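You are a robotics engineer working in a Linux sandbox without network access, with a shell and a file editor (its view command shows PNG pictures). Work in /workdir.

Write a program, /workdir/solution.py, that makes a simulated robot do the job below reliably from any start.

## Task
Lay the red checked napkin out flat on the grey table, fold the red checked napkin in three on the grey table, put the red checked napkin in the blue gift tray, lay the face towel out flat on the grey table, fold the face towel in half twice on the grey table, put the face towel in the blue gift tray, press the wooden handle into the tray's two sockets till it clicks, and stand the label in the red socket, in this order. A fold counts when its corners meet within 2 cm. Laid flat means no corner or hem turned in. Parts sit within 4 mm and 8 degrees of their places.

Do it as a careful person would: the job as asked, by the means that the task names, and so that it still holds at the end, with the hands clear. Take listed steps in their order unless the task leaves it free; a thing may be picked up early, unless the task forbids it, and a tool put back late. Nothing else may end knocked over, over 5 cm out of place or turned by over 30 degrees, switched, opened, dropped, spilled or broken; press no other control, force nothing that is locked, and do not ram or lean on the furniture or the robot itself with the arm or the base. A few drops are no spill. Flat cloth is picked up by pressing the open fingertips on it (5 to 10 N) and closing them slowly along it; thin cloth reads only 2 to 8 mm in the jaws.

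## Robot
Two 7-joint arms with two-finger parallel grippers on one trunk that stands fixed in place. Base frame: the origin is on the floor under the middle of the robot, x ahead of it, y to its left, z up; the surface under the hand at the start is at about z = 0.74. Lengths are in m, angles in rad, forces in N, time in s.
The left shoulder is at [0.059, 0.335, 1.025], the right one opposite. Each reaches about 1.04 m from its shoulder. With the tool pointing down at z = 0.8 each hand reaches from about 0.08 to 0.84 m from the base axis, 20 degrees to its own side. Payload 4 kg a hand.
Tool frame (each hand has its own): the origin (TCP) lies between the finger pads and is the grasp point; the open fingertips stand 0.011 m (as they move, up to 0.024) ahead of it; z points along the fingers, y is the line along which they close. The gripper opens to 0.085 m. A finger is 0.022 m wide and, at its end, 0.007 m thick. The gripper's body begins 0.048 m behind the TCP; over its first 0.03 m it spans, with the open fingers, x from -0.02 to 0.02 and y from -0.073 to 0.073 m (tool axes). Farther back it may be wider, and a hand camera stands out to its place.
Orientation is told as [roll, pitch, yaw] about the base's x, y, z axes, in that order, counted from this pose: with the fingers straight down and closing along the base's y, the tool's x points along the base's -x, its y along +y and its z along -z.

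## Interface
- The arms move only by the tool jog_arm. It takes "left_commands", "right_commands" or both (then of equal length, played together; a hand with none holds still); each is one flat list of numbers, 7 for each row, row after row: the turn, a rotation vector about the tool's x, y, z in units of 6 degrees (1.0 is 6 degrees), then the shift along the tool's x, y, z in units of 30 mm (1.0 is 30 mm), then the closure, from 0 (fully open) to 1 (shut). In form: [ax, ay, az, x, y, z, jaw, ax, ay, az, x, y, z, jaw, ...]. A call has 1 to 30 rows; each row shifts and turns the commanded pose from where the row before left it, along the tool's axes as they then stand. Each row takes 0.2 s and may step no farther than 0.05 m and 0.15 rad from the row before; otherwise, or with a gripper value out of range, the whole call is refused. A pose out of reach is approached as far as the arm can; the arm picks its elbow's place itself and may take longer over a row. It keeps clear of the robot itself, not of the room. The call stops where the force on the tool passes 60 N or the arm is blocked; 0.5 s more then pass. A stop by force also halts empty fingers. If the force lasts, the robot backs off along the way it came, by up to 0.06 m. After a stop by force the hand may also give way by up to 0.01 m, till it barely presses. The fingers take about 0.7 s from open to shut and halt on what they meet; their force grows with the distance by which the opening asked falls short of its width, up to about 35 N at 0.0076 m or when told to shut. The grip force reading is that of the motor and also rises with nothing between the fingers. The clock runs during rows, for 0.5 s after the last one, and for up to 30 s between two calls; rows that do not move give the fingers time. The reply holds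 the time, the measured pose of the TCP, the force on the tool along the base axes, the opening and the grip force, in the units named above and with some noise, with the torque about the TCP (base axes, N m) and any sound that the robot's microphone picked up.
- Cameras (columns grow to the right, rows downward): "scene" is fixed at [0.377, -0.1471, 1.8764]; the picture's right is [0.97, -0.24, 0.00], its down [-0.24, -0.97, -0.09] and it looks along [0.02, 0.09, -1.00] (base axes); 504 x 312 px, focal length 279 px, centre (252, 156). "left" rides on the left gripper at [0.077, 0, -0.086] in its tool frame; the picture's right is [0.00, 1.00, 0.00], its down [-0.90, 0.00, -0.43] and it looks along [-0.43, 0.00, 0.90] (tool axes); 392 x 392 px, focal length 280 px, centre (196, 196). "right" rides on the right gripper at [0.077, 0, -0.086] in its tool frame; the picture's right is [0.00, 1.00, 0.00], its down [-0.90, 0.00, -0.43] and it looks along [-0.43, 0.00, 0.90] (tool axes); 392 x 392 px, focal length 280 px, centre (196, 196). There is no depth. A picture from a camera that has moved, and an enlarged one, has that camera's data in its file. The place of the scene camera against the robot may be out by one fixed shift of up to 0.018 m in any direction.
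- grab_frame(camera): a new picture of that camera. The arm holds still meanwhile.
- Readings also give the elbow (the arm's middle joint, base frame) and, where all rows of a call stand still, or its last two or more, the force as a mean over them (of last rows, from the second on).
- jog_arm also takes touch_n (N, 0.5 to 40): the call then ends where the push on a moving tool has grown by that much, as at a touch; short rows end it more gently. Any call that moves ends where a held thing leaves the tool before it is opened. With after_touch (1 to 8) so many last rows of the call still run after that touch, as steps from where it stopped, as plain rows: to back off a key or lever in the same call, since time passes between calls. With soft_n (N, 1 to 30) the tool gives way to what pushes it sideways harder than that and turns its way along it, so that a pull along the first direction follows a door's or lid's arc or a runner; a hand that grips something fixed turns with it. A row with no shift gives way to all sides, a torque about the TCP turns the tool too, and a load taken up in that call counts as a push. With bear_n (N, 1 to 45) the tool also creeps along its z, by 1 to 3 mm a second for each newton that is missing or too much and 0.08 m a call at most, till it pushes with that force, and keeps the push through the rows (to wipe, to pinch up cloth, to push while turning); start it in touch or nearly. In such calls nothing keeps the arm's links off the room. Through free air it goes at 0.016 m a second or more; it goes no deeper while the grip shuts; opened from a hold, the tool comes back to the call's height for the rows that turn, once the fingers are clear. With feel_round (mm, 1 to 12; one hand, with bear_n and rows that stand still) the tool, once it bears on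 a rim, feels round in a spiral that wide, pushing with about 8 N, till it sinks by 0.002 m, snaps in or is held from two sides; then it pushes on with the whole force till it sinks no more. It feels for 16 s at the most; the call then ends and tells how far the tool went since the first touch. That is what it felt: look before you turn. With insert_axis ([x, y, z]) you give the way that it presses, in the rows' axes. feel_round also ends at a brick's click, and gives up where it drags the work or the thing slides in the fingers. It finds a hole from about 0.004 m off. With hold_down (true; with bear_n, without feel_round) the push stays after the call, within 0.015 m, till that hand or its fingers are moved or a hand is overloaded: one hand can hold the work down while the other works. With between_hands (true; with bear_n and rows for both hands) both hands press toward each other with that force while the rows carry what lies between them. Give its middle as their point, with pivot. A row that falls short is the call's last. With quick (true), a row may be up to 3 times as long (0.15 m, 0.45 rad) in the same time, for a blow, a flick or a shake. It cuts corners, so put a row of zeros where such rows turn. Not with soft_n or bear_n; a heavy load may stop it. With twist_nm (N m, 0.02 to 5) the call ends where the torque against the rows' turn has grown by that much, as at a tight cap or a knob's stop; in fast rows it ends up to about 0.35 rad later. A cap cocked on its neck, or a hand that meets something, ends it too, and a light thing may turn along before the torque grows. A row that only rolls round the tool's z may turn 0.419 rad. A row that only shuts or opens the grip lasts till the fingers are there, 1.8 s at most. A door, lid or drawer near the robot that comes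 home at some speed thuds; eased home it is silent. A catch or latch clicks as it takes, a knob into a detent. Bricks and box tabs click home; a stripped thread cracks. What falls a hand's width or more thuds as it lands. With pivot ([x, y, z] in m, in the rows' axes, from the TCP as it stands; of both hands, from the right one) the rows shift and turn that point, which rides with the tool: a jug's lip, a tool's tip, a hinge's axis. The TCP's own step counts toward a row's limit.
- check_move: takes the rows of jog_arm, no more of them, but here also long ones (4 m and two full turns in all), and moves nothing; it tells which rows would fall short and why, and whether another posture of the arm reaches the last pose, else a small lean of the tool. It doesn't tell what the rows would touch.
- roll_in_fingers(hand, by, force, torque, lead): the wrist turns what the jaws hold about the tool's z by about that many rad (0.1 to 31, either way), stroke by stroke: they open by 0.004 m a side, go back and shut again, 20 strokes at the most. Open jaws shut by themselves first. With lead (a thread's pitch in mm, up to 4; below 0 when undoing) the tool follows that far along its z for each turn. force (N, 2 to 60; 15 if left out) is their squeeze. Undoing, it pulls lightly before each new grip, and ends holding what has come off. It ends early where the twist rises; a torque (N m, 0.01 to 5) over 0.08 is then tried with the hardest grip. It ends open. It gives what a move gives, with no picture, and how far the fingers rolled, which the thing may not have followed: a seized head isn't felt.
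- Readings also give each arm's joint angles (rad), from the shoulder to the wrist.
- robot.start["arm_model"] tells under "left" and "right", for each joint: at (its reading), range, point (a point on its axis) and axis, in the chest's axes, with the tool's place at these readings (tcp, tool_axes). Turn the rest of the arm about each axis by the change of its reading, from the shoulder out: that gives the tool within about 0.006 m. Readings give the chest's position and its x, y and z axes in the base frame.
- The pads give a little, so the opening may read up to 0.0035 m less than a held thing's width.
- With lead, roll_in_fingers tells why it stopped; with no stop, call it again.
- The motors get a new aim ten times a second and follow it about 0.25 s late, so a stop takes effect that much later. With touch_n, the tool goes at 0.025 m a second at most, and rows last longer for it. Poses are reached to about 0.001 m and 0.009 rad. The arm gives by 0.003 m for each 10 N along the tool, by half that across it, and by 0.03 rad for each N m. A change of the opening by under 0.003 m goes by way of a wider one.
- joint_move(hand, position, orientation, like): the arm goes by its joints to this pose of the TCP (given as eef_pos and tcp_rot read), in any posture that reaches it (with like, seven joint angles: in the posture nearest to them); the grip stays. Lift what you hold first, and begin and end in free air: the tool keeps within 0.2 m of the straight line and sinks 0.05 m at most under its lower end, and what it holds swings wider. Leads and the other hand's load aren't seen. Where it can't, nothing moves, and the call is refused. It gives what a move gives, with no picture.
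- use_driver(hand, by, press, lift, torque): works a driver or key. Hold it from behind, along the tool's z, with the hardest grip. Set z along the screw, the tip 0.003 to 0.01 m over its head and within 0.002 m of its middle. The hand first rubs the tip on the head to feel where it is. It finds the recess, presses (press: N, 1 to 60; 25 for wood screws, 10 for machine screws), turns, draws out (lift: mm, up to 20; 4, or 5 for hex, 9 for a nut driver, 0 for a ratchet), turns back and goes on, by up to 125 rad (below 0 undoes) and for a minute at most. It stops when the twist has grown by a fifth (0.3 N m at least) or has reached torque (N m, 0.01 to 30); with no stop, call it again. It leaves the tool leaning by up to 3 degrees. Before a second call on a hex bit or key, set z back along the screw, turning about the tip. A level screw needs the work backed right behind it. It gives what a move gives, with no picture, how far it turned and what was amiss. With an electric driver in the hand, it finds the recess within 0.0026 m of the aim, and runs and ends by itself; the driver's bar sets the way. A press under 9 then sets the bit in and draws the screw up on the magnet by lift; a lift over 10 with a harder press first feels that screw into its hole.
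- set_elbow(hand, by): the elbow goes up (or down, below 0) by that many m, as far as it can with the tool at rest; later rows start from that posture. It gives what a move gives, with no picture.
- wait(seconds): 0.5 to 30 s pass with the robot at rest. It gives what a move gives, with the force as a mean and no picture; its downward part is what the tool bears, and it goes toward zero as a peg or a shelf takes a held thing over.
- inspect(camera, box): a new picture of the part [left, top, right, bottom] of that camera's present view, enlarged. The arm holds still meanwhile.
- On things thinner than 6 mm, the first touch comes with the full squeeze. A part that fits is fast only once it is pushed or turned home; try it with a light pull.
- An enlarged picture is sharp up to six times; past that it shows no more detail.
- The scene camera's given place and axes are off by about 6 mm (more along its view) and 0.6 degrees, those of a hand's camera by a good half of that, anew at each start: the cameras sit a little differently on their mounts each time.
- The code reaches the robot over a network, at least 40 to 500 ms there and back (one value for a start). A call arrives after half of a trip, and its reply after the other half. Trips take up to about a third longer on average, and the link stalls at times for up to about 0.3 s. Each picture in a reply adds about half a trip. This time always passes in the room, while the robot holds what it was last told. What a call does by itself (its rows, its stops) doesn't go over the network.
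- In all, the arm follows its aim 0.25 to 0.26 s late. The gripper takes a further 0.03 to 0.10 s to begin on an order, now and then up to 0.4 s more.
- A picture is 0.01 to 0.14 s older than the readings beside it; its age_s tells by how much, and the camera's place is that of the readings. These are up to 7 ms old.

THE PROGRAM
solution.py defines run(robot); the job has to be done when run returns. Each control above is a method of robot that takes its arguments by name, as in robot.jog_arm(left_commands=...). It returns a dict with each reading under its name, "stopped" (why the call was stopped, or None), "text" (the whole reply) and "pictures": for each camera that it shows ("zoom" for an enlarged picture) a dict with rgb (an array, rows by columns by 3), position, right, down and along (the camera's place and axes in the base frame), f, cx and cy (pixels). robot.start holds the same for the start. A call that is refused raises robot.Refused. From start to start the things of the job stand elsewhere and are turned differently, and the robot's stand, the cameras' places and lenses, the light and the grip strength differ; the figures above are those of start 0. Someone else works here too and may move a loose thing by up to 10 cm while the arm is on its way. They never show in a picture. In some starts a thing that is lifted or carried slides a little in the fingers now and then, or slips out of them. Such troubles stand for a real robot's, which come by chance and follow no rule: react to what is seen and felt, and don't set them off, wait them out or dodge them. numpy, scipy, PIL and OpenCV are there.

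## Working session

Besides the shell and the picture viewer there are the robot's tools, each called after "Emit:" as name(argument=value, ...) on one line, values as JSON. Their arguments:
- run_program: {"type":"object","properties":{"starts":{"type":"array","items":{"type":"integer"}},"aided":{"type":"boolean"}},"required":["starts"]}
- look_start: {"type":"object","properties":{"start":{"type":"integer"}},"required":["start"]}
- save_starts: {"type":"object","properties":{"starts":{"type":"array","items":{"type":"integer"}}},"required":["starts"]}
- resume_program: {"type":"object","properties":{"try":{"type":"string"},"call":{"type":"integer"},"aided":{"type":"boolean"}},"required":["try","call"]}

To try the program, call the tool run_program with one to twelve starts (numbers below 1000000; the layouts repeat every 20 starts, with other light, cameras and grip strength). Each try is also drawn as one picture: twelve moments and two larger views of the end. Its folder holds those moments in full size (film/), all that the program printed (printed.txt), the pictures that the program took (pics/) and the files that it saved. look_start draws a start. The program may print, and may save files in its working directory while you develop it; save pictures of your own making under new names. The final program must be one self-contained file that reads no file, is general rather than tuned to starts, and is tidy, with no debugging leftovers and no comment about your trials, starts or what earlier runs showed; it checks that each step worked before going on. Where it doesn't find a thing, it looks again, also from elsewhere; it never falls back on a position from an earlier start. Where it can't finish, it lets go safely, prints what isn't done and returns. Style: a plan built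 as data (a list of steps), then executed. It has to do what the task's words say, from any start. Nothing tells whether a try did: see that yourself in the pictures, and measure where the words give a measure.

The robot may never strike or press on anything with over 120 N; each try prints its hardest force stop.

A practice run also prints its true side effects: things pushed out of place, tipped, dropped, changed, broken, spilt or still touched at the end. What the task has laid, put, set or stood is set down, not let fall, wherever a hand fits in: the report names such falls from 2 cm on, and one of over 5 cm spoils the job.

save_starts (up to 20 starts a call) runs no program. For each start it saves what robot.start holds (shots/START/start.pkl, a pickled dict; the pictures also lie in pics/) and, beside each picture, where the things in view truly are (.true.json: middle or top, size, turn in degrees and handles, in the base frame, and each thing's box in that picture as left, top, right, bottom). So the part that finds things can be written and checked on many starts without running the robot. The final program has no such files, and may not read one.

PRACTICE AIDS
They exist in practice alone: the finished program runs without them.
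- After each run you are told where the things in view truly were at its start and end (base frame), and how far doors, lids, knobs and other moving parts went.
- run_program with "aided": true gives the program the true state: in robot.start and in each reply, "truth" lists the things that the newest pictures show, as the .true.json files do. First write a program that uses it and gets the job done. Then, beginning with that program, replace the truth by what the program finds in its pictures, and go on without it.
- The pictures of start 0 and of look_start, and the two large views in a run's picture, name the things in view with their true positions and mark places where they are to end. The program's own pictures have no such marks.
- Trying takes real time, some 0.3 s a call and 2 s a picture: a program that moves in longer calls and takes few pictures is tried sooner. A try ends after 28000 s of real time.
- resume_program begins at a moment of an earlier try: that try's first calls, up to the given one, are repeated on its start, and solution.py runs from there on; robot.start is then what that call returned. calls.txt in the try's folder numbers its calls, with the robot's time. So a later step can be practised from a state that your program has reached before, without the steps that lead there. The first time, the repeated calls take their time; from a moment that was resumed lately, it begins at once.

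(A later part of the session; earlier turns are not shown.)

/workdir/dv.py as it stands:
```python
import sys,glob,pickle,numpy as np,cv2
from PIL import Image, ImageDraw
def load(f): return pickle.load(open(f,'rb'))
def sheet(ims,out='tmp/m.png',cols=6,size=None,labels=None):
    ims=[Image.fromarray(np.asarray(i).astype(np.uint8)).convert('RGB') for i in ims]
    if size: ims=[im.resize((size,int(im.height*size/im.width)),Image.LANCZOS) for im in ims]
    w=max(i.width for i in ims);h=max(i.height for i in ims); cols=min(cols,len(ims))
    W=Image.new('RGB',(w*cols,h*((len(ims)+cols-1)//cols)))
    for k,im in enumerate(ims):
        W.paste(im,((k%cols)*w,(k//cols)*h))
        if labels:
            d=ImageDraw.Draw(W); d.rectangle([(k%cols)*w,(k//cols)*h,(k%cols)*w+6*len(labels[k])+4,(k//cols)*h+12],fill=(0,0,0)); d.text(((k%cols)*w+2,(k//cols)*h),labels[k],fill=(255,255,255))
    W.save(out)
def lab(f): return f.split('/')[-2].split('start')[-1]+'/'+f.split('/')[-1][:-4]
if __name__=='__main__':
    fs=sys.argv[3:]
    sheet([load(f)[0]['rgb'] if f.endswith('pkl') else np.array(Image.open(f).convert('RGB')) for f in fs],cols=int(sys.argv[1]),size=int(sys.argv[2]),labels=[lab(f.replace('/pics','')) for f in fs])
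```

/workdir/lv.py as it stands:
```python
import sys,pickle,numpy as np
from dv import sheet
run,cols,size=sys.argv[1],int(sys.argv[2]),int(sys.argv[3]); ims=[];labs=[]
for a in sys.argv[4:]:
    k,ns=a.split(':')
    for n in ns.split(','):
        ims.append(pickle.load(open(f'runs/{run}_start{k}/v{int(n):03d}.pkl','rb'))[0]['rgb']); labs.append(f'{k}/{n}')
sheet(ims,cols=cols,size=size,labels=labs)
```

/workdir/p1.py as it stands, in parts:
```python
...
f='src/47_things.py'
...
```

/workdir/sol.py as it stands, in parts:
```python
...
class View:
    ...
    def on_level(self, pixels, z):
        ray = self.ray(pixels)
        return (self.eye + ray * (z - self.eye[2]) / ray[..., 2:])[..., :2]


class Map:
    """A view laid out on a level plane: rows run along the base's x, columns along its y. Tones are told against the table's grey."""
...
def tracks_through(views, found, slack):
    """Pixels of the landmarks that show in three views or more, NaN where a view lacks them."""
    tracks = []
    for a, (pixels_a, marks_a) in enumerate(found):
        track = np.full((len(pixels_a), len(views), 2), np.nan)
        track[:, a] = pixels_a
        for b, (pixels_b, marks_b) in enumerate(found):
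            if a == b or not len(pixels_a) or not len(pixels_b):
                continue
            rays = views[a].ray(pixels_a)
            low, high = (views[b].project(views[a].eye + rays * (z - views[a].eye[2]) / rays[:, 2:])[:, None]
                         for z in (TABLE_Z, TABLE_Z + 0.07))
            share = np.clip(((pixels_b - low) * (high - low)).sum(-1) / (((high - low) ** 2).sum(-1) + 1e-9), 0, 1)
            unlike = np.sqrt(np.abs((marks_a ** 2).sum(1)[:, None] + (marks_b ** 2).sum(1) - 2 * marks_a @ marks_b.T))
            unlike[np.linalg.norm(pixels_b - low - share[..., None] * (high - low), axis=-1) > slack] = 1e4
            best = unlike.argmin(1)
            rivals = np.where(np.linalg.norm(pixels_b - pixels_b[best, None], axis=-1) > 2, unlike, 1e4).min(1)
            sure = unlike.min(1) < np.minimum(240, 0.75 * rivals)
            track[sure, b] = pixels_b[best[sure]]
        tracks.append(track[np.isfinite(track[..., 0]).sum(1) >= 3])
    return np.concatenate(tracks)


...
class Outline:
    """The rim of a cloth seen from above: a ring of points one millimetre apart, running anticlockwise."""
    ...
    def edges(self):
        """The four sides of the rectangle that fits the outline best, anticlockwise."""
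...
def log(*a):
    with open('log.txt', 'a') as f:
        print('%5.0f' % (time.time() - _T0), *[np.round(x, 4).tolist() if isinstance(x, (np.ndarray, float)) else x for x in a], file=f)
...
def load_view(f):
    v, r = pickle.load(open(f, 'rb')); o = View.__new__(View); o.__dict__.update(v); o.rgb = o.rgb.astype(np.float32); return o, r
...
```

View /workdir/tmp/m.png

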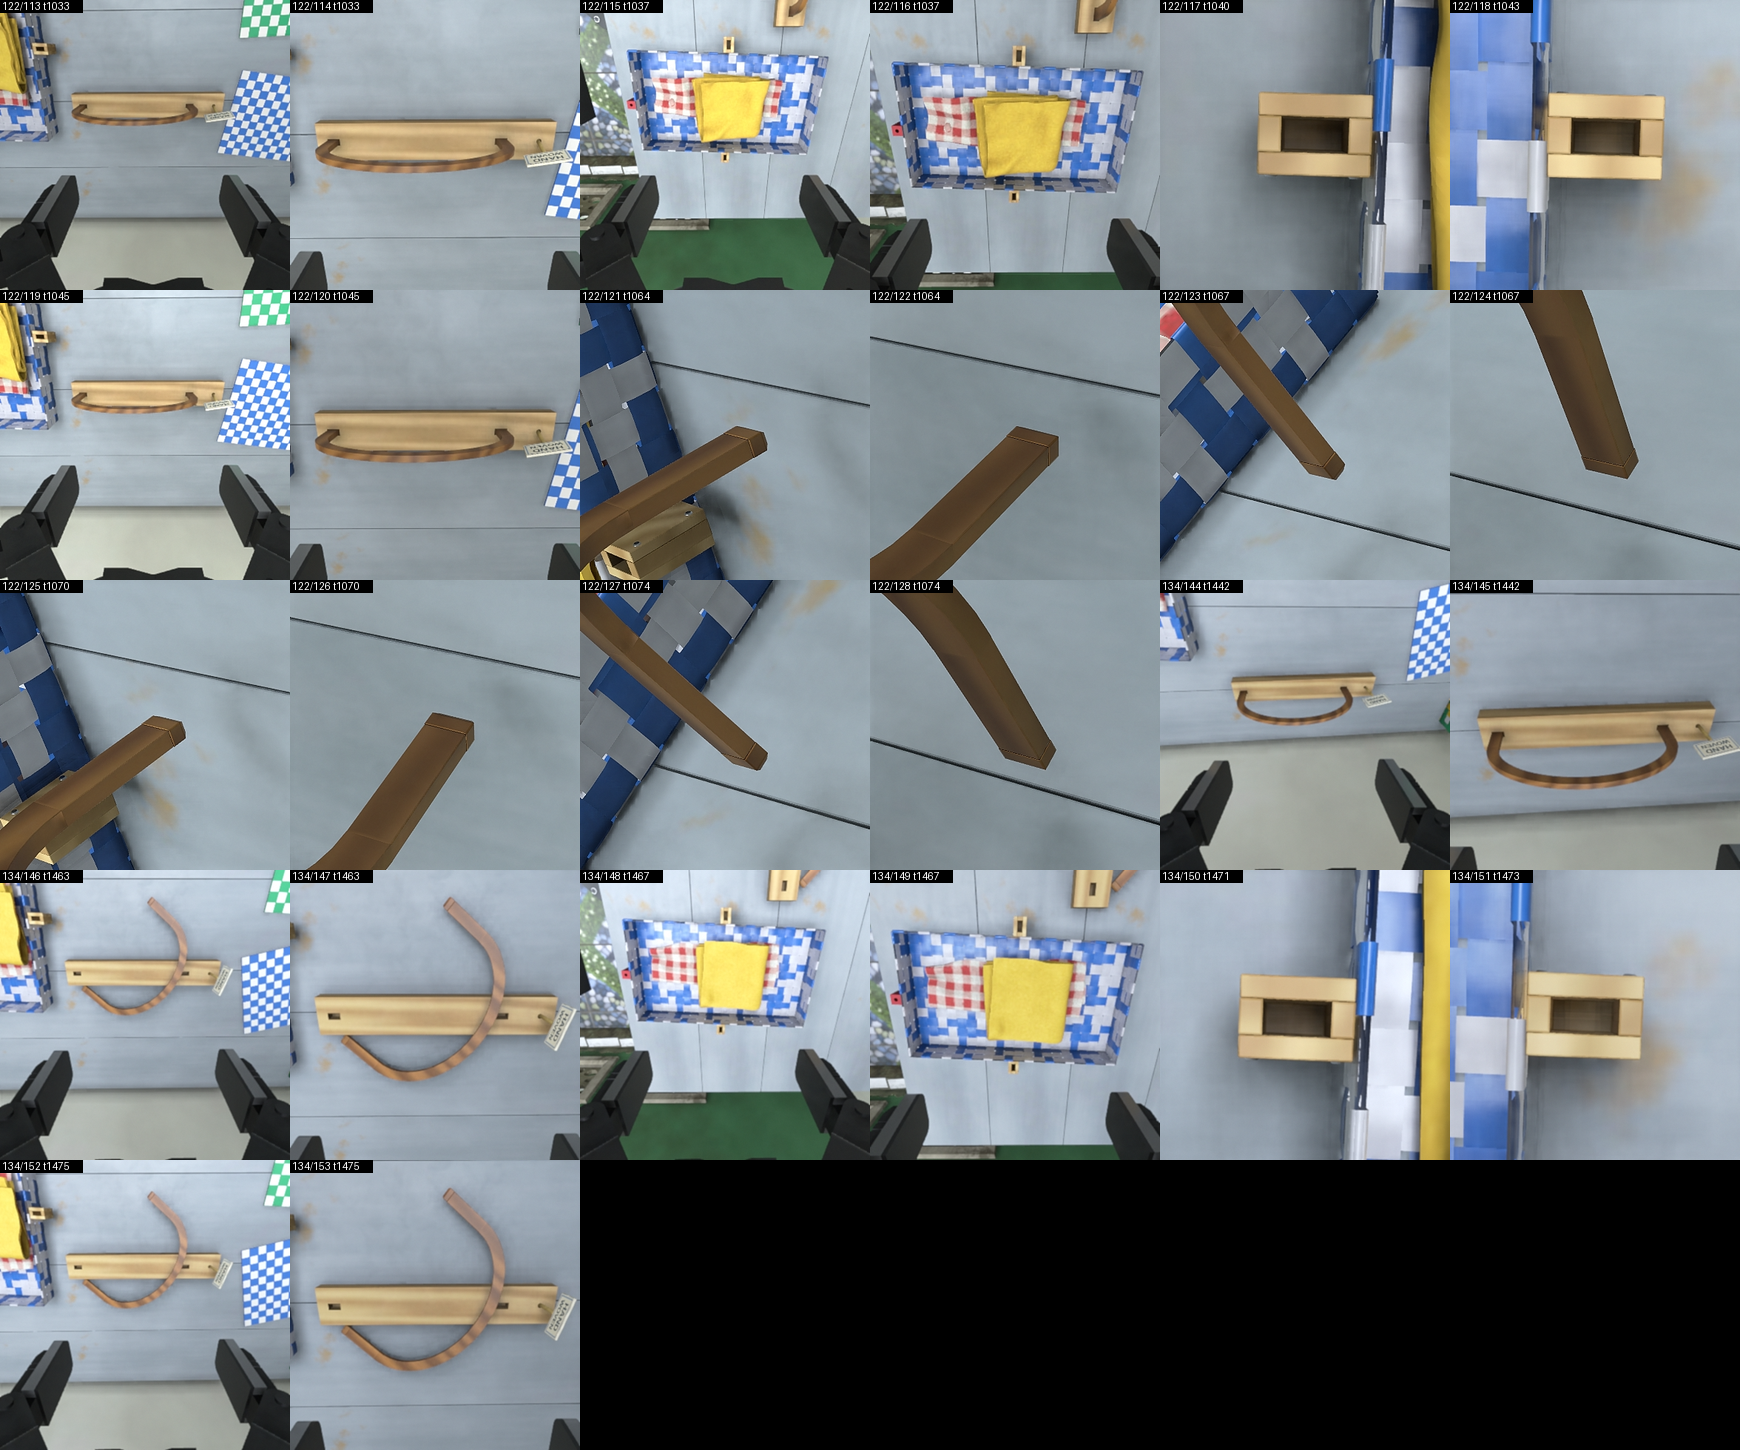

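```bash
cd /workdir; for d in runs/029_start*; do echo $d; awk '/slide the holder (out|within)/{f=1} /#step.*(lay|press)/{f=0} f' $d/log.txt | grep -E "slid (left|right)" | sed 's/.*slid //; s/p \[.*err/err/; s/F \[.*q/q/' | paste - - | cut -c1-250; done; grep -h straightened runs/029_start1[23]*/log.txt | sed 's/.*straightened //; s/t [0-9.]* p.*q/q/' | sort | uniq -c | sort -rn | head -n 12; grep -c straightened runs/029_start*/log.txt
```

```text
runs/029_start104
left t 160.0 err [-2.0, 0.1, 0.2, -9.0, 0.0, 14.0] q [0.4, 1.1, -0.4, 1.2, 1.6, 0.7, 1.4]  	right t 160.0 err [-1.1, 0.8, 0.6, 14.0, 2.0, -14.0] q [-0.4, 1.3, -1.2, 1.7, 2.2, 1.0, 1.6]  
runs/029_start120
left t 140.8 err [0.1, 0.9, -1.9, -0.0, 0.0, 2.0] q [0.4, 1.1, -0.4, 1.2, 1.6, 0.7, 1.4]  	right t 140.8 err [-0.0, 0.5, -2.2, 9.0, 9.0, -9.0] q [-0.4, 1.3, -1.1, 1.7, 2.2, 1.0, 1.6]  
left t 1138.4 err [-1.5, -0.5, -1.7, 2.0, 0.0, -3.0] q [1.2, 1.0, 0.7, 1.7, 1.3, 0.1, 0.8]  	right t 1138.4 err [-2.1, -0.6, -2.9, 5.0, 5.0, -2.0] q [-0.4, 1.0, -0.9, 2.2, 2.4, 1.0, 0.9]  
runs/029_start121
left t 137.7 err [0.0, -0.8, 0.9, -7.0, 3.0, 14.0] q [0.4, 1.1, -0.4, 1.2, 1.6, 0.7, 1.4]  	right t 137.7 err [0.2, 0.2, 0.8, 12.0, -4.0, -9.0] q [-0.4, 1.2, -1.0, 1.7, 2.2, 0.8, 1.4]  
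left t 844.6 err [-1.2, 0.1, -4.7, -30.0, 12.0, 42.0] q [1.3, 1.0, 0.7, 1.7, 0.4, 0.1, 1.7]  	right t 844.6 err [-1.7, -0.0, -1.3, 7.0, 0.0, -7.0] q [-0.4, 1.1, -0.9, 2.2, 2.4, 1.1, 0.9]  
runs/029_start122
left t 133.4 err [-1.4, -0.6, 0.0, -5.0, 3.0, 9.0] q [0.5, 1.1, -0.4, 1.2, 1.5, 0.7, 1.4]  	right t 133.4 err [1.0, -0.0, 0.1, 7.0, 0.0, -12.0] q [0.4, 0.9, 0.3, 1.7, 0.3, -0.2, 2.5]  
left t 1025.9 err [-3.4, -0.9, -5.1, -7.0, 7.0, 3.0] q [1.2, 1.0, 0.7, 1.7, 1.1, 0.0, 1.1]  	right t 1025.9 err [-0.5, -0.8, 0.7, 12.0, 2.0, -14.0] q [-0.4, 1.1, -0.9, 2.2, 2.4, 1.1, 1.0]  
runs/029_start125
left t 142.2 err [-0.9, 1.2, -1.7, -5.0, 3.0, 9.0] q [0.4, 1.1, -0.5, 1.2, 1.6, 0.7, 1.4]  	right t 142.2 err [-1.8, 1.3, -0.5, 11.0, 0.0, -12.0] q [0.0, 0.9, -0.2, 1.7, 2.3, 0.4, 0.8]  
left t 958.6 err [-0.8, 0.4, -6.0, -19.0, 4.0, 16.0] q [1.2, 1.0, 0.7, 1.7, 1.2, 0.1, 1.0]  	right t 958.6 err [-1.8, 0.2, -1.7, -2.0, -4.0, 1.0] q [-0.4, 1.1, -0.9, 2.2, 2.4, 1.1, 0.9]  
runs/029_start127
left t 133.0 err [0.3, 0.4, 0.7, -12.0, 1.0, 14.0] q [0.5, 1.1, -0.3, 1.2, 1.5, 0.6, 1.4]  	right t 133.0 err [-1.7, 1.4, -1.7, 5.0, 9.0, -10.0] q [-0.1, 1.0, -0.4, 1.7, 2.2, 0.4, 1.0]  
left t 960.4 err [-2.3, 0.5, -5.6, -21.0, 7.0, 23.0] q [1.2, 1.0, 0.7, 1.7, 0.9, 0.1, 1.3]  	right t 960.4 err [-1.2, 0.2, -1.7, 7.0, 1.0, -10.0] q [-0.4, 1.1, -0.9, 2.2, 2.4, 1.0, 0.9]  
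runs/029_start130
left t 133.5 err [0.1, 0.2, 1.1, -3.0, -2.0, 3.0] q [0.4, 1.1, -0.4, 1.2, 1.6, 0.7, 1.4]  	right t 133.5 err [-1.1, 0.7, -0.2, 12.0, 5.0, -21.0] q [-0.3, 1.1, -0.8, 1.7, 2.1, 0.7, 1.3]  
left t 720.7 err [-2.3, 1.4, -5.7, -23.0, 5.0, 33.0] q [1.3, 1.0, 0.7, 1.7, 0.6, 0.1, 1.6]  	right t 720.7 err [-0.7, 1.0, -2.0, -12.0, 2.0, 16.0] q [-0.4, 1.1, -1.0, 2.2, 2.4, 1.1, 1.0]  
runs/029_start131
left t 145.0 err [-1.8, 0.1, -1.6, -14.0, 5.0, 16.0] q [0.4, 1.1, -0.4, 1.2, 1.6, 0.7, 1.4]  	right t 145.0 err [-0.2, 0.1, -2.2, 7.0, 5.0, -10.0] q [-0.2, 1.0, -0.5, 1.7, 2.2, 0.5, 1.1]  
left t 932.0 err [-2.9, -0.9, -3.5, -2.0, 14.0, 10.0] q [1.2, 1.0, 0.7, 1.7, 0.9, 0.1, 1.3]  	right t 932.0 err [-1.3, -1.1, -1.9, 9.0, 1.0, -1.0] q [-0.2, 0.9, -0.6, 2.2, 2.5, 0.9, 0.7]  
runs/029_start132
left t 151.7 err [0.4, 0.9, 1.1, -4.0, -6.0, 7.0] q [0.5, 1.1, -0.4, 1.2, 1.5, 0.7, 1.4]  	right t 151.7 err [-0.3, 0.9, -1.8, 17.0, -2.0, -28.0] q [-0.1, 1.0, -0.5, 1.7, 2.2, 0.5, 1.1]  
left t 685.4 err [-3.3, -1.6, -3.5, -19.0, 5.0, 19.0] q [1.2, 1.0, 0.5, 1.7, 1.4, 0.2, 0.9]  	right t 685.4 err [-3.0, -1.4, -1.8, -2.0, 2.0, -2.0] q [-0.4, 1.1, -0.9, 2.2, 2.4, 1.1, 0.9]  
runs/029_start134
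left t 125.6 err [-1.7, -0.5, -1.3, -9.0, 7.0, 12.0] q [0.5, 1.1, -0.4, 1.2, 1.5, 0.7, 1.4]  	right t 125.6 err [1.8, 0.1, -0.2, 12.0, 2.0, -12.0] q [0.5, 0.9, 0.5, 1.7, 0.6, -0.3, 2.2]  
left t 1454.7 err [-2.2, 1.6, -5.9, -12.0, 7.0, 19.0] q [1.2, 1.0, 0.6, 1.7, 1.4, 0.1, 0.9]  	right t 1454.7 err [-1.0, 1.9, -2.5, 12.0, 9.0, -10.0] q [-0.3, 1.0, -0.9, 2.2, 2.4, 1.0, 0.9]  
runs/029_start136
left t 161.2 err [-1.5, -0.4, -1.0, -14.0, 3.0, 17.0] q [0.5, 1.1, -0.3, 1.2, 1.5, 0.6, 1.4]  	right t 161.2 err [-0.3, -0.1, -0.1, 5.0, 2.0, -10.0] q [-0.1, 1.0, -0.4, 1.7, 2.2, 0.4, 1.0]  
runs/029_start137
left t 149.5 err [-2.7, -0.6, -0.9, -2.0, 5.0, 0.0] q [0.6, 1.1, -0.2, 1.2, 1.4, 0.5, 1.4]  	right t 149.5 err [-0.3, -0.8, -2.9, 14.0, 5.0, -23.0] q [-0.1, 1.0, -0.5, 1.7, 2.2, 0.5, 1.1]  
left t 731.7 err [-3.5, -1.9, -5.3, -9.0, 10.0, 3.0] q [0.6, 0.9, -0.3, 1.7, 1.8, 0.7, 0.8]  	right t 731.7 err [-2.2, -1.9, -2.8, -0.0, 3.0, -7.0] q [-0.2, 0.9, -0.6, 2.2, 2.5, 0.9, 0.7]  
     18 right q [-0.6, 0.3, -0.4, 1.5, 0.0, 1.5, 2.6]  
     16 left q [-0.6, 0.2, -0.4, 1.5, 0.0, 1.5, 2.5]  
     12 left q [-0.5, 0.2, -0.4, 1.5, 0.0, 1.5, 2.5]  
      3 left q [-0.5, 0.2, -0.3, 1.5, 0.0, 1.5, 2.5]  
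      2 right q [-0.7, 0.3, -0.4, 1.5, 0.0, 1.5, 2.6]  
      1 right q [-0.6, 0.2, -0.4, 1.5, 0.0, 1.5, 2.6]  
      1 right q [-0.6, 0.2, -0.3, 1.5, 0.0, 1.5, 2.6]  
runs/029_start104/log.txt:7
runs/029_start120/log.txt:5
runs/029_start121/log.txt:6
runs/029_start122/log.txt:4
runs/029_start125/log.txt:6
runs/029_start127/log.txt:4
runs/029_start130/log.txt:5
runs/029_start131/log.txt:5
runs/029_start132/log.txt:7
runs/029_start134/log.txt:4
runs/029_start136/log.txt:3
runs/029_start137/log.txt:4
```

```bash
cd /workdir; cat > t28.py <<'E'
import pickle,numpy as np,sys,re
from sol import *
from dv import sheet
run=sys.argv[1]; what=sys.argv[2]; ims=[];labs=[]
import glob
for d in sorted(glob.glob(f'runs/{run}_start*')):
    k=d.split('start')[1]
    if sys.argv[3:] and k not in sys.argv[3:]: continue
    L=open(d+'/log.txt').read().split('\n'); step=''
    for i,l in enumerate(L):
        if '#step' in l: step=l
        if '#top' in l and (('half again' in step or 'towel in the tray' in step) if what=='T' else ('three' in step or 'napkin in the tray' in step)) and ('(2, 2)' in L[i-1] or what!='T'):
            n=int(l.split()[-1]); tray='tray' in step
            z=(0.752+0.008*tray) if what=='T' else 0.745+0.003*tray
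            v,r=load_view(f'{d}/v{n:03d}.pkl')
            c=v.on_level(np.array(v.rgb.shape[:2])/2,z)
            if what=='T':
                m=Map(v,z,(c[0]-0.09,c[0]+0.09),(c[1]-0.09,c[1]+0.09)); im=np.clip(m.rgb,0,255).astype(np.uint8)[::-1,::-1][:180,:180]
            else:
                a,b=(0.15,0.07) if tray else (0.07,0.15)
                m=Map(v,z,(c[0]-a,c[0]+a),(c[1]-b,c[1]+b)); im=np.clip(m.rgb,0,255).astype(np.uint8)[::-1,::-1]
                if tray: im=np.rot90(im,1)
                im=im[:140,:300]
            g=cv2.resize(np.ascontiguousarray(im),None,fx=2,fy=2,interpolation=cv2.INTER_CUBIC)
            for j in range(0,600,40): cv2.line(g,(j,0),(j,6),(255,0,0)); cv2.line(g,(0,j),(6,j),(255,0,0))
            ims.append(g); labs.append(f'{k}/{n} '+('tray' if tray else 'table'))
            if what=='T':
                for e in L[i+1:i+3]:
                    if '#stack' in e:
                        ims.append(cv2.resize(load_view(f'{d}/v{int(e.split()[-1]):03d}.pkl')[0].rgb.astype(np.uint8),(360,360))); labs.append('')
sheet(ims,cols=4 if what=='T' else 3,labels=labs)
E
python3 t28.py 029 T 120 121 122 125 127
```

```text
(no output)
```

View /workdir/tmp/m.png

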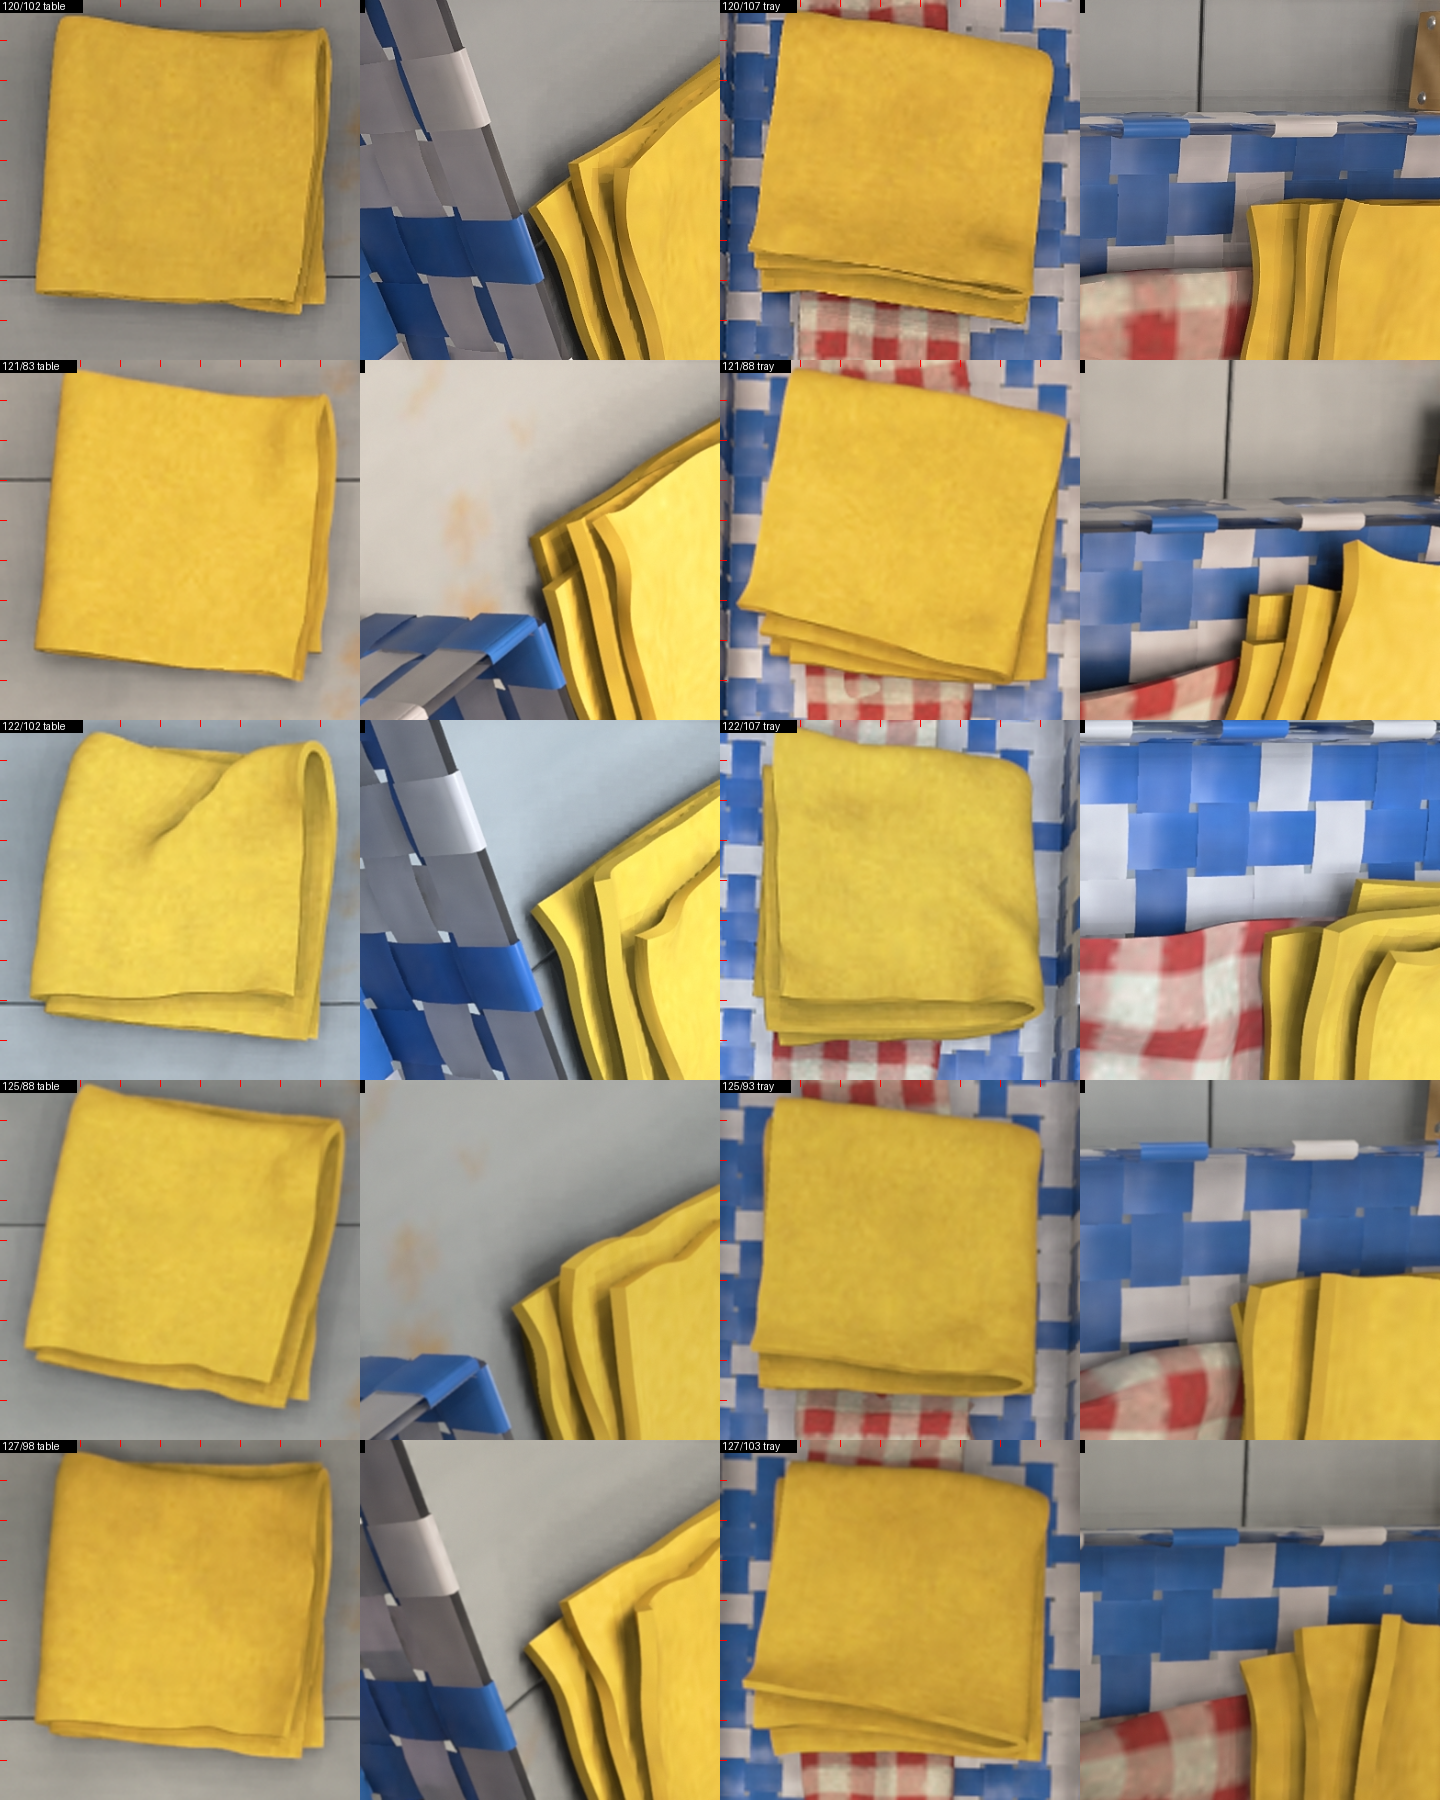

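```bash
cd /workdir; python3 t28.py 029 T 130 131 132 134 137; cp tmp/m.png tmp/m1.png; python3 t28.py 029 N 120 121 122 125 127 130 131 132 137
```

```text
(no output)
```

View /workdir/tmp/m1.png

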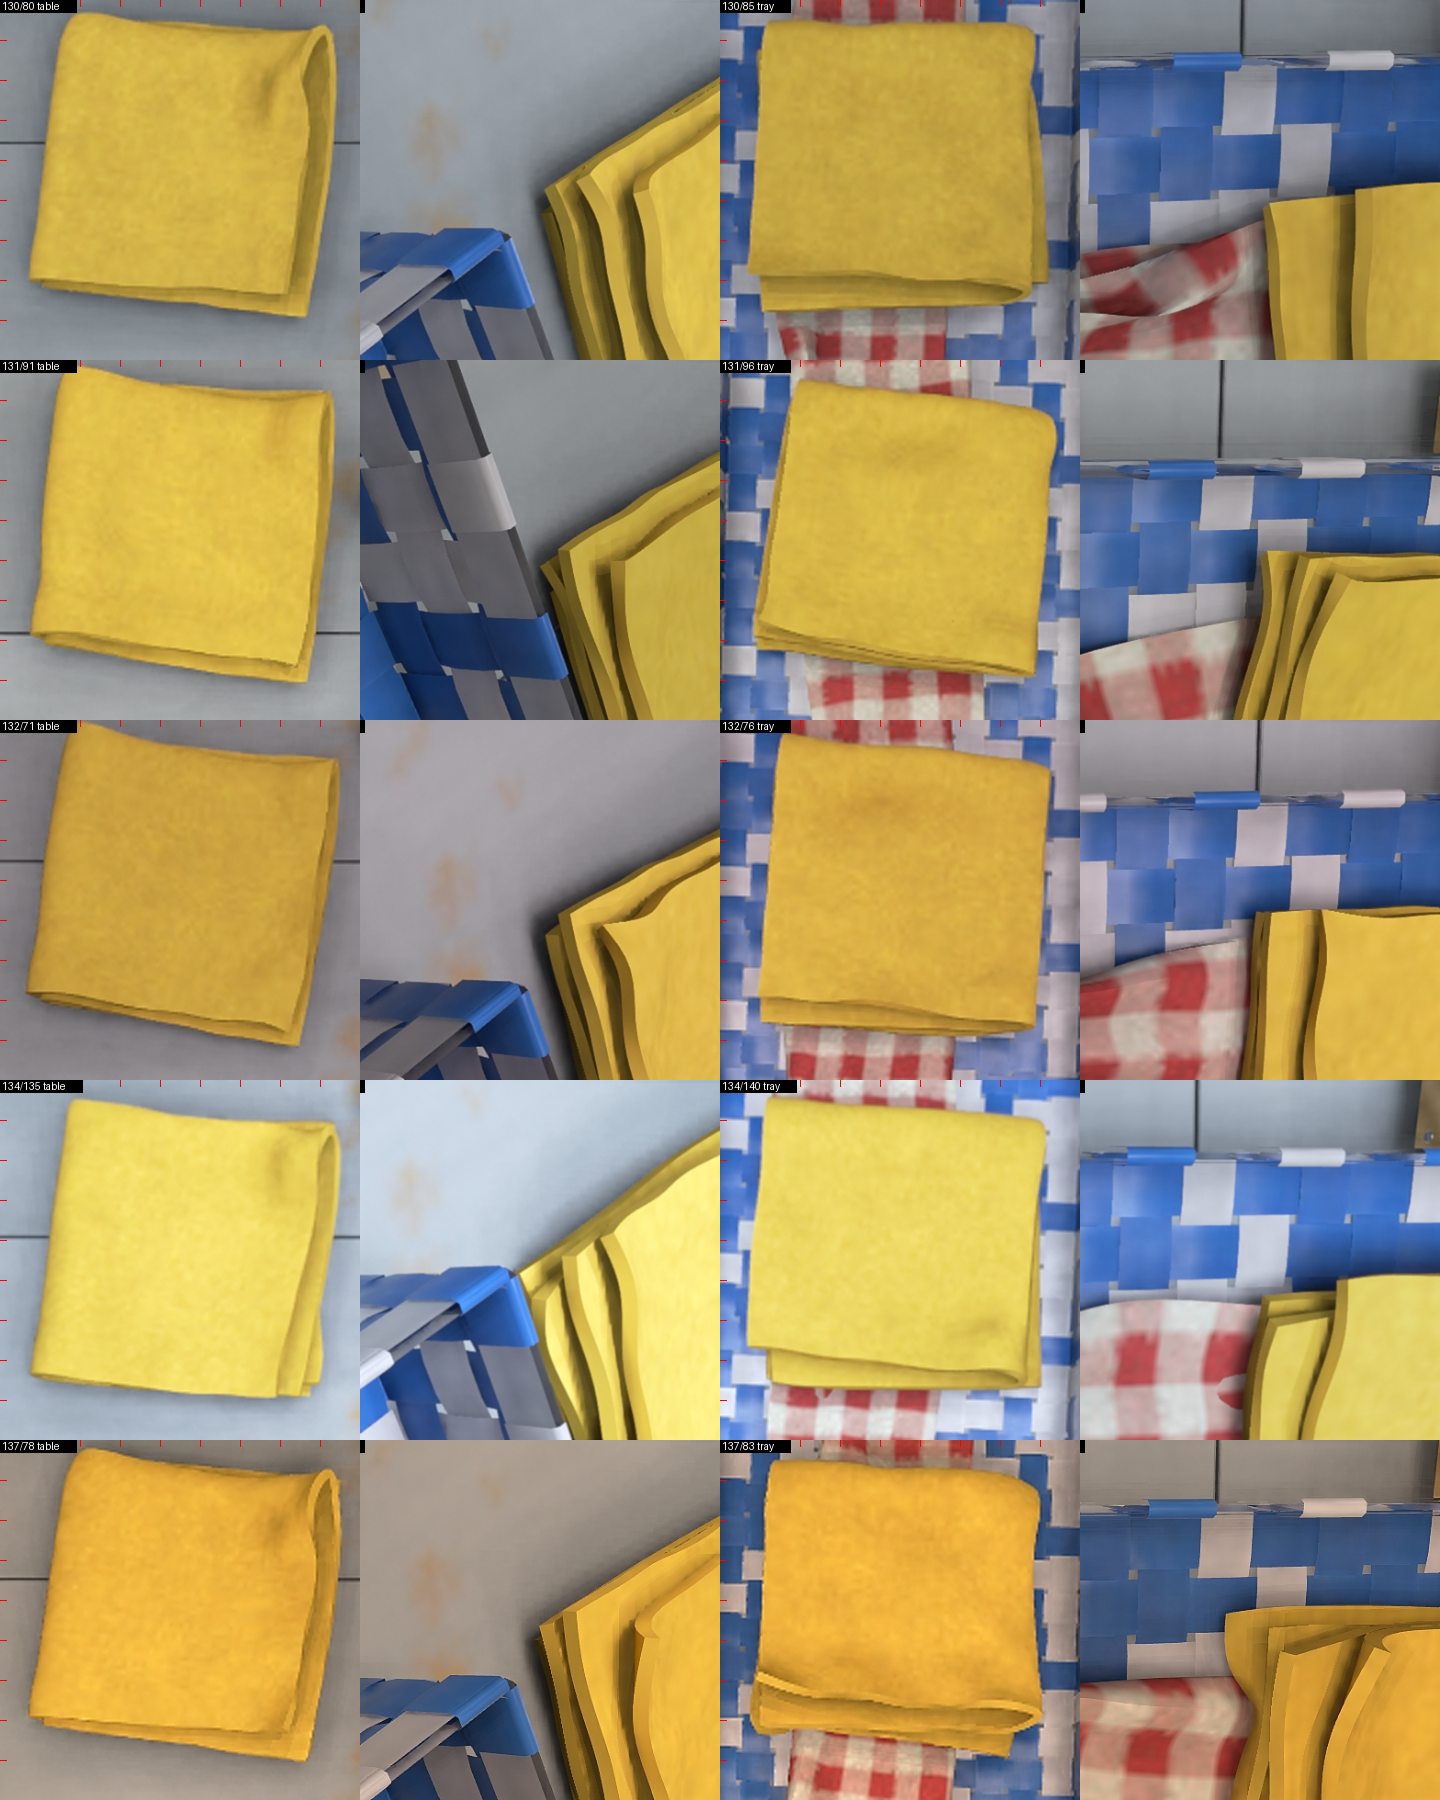

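View /workdir/tmp/m.png

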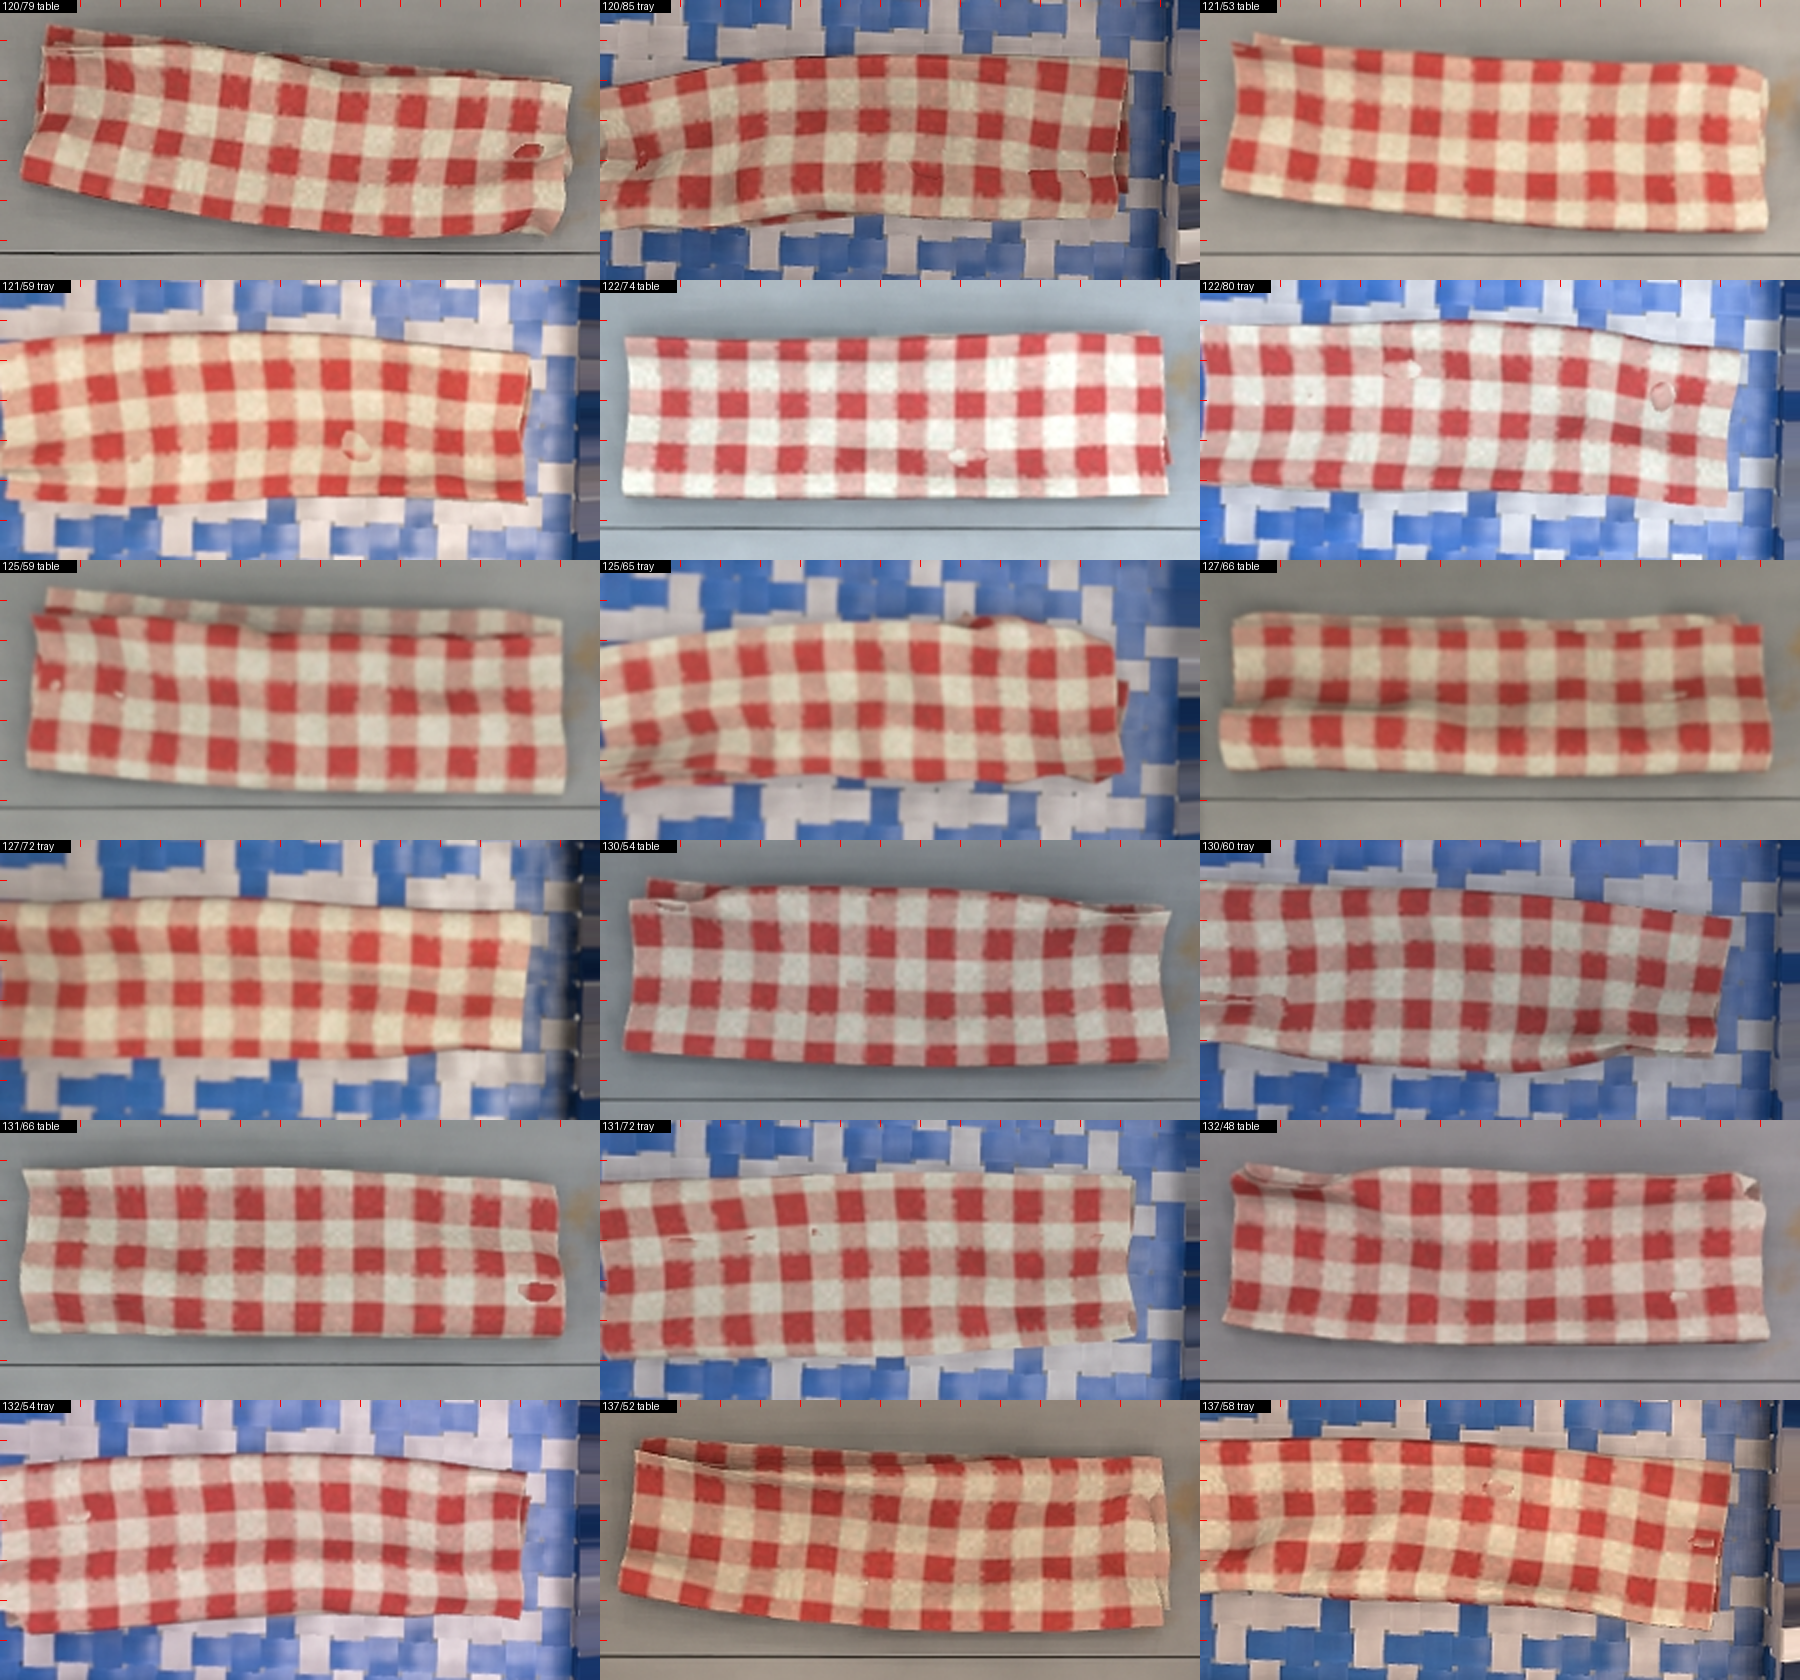

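```bash
cd /workdir; cat > t29.py <<'E'
# accepted flat views (what=N/T) or first folds (H)
import pickle,numpy as np,sys,re,glob
from sol import *
from dv import sheet
run=sys.argv[1]; what=sys.argv[2]; ims=[];labs=[]
for d in sorted(glob.glob(f'runs/{run}_start*')):
    k=d.split('start')[1]
    if sys.argv[3:] and k not in sys.argv[3:]: continue
    L=open(d+'/log.txt').read().split('\n'); vs=[(pickle.load(open(f,'rb'))[1]['time'],f) for f in sorted(glob.glob(d+'/v*.pkl'))]
    seen=set()
    for i,l in enumerate(L):
        if '#step' in l and l.endswith({'N':'in three','T':'in half','H':'half again'}[what]):
            t=float(l.split()[2]); f=[f for tt,f in vs if tt<=t+0.6 and pickle.load(open(f,'rb'))][-1]
            if f in seen: continue
            seen.add(f)
            v,r=load_view(f); z=0.742 if what=='N' else 0.746
            m=Map(v,z); o=Outline(m,(napkin_mask if what=='N' else towel_mask)(m)); c=o.middle
            a=0.09 if what=='H' else 0.16
            m=Map(v,z,(c[0]-a,c[0]+a),(c[1]-0.16,c[1]+0.16)); im=np.clip(m.rgb,0,255).astype(np.uint8)[::-1,::-1]
            s=1.8 if what=='H' else 1.35
            g=cv2.resize(np.ascontiguousarray(im),None,fx=s,fy=s,interpolation=cv2.INTER_CUBIC)
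            for j in range(0,600,int(20*s)): cv2.line(g,(j,0),(j,6),(255,0,0)); cv2.line(g,(0,j),(6,j),(255,0,0))
            ims.append(g); labs.append(f'{k}/{f[-7:-4]} A{o.area*1e4:.0f} '+' '.join('%.0f'%(e.length*1e3) for e in o.edges())+' f%.0f'%(max(e.fault for e in o.edges())*1e3))
sheet(ims,cols=3 if what=='H' else 4,labels=labs)
E
python3 t29.py 029 N; cp tmp/m.png tmp/m1.png; python3 t29.py 029 H; cp tmp/m.png tmp/m2.png; python3 lv.py 029 6 290 104:73,74,75,105,106,107 134:50,51,52,56,57,58 127:66,67,68,72,73,74 125:59,60,61,65,66,67
```

```text
(no output)
```

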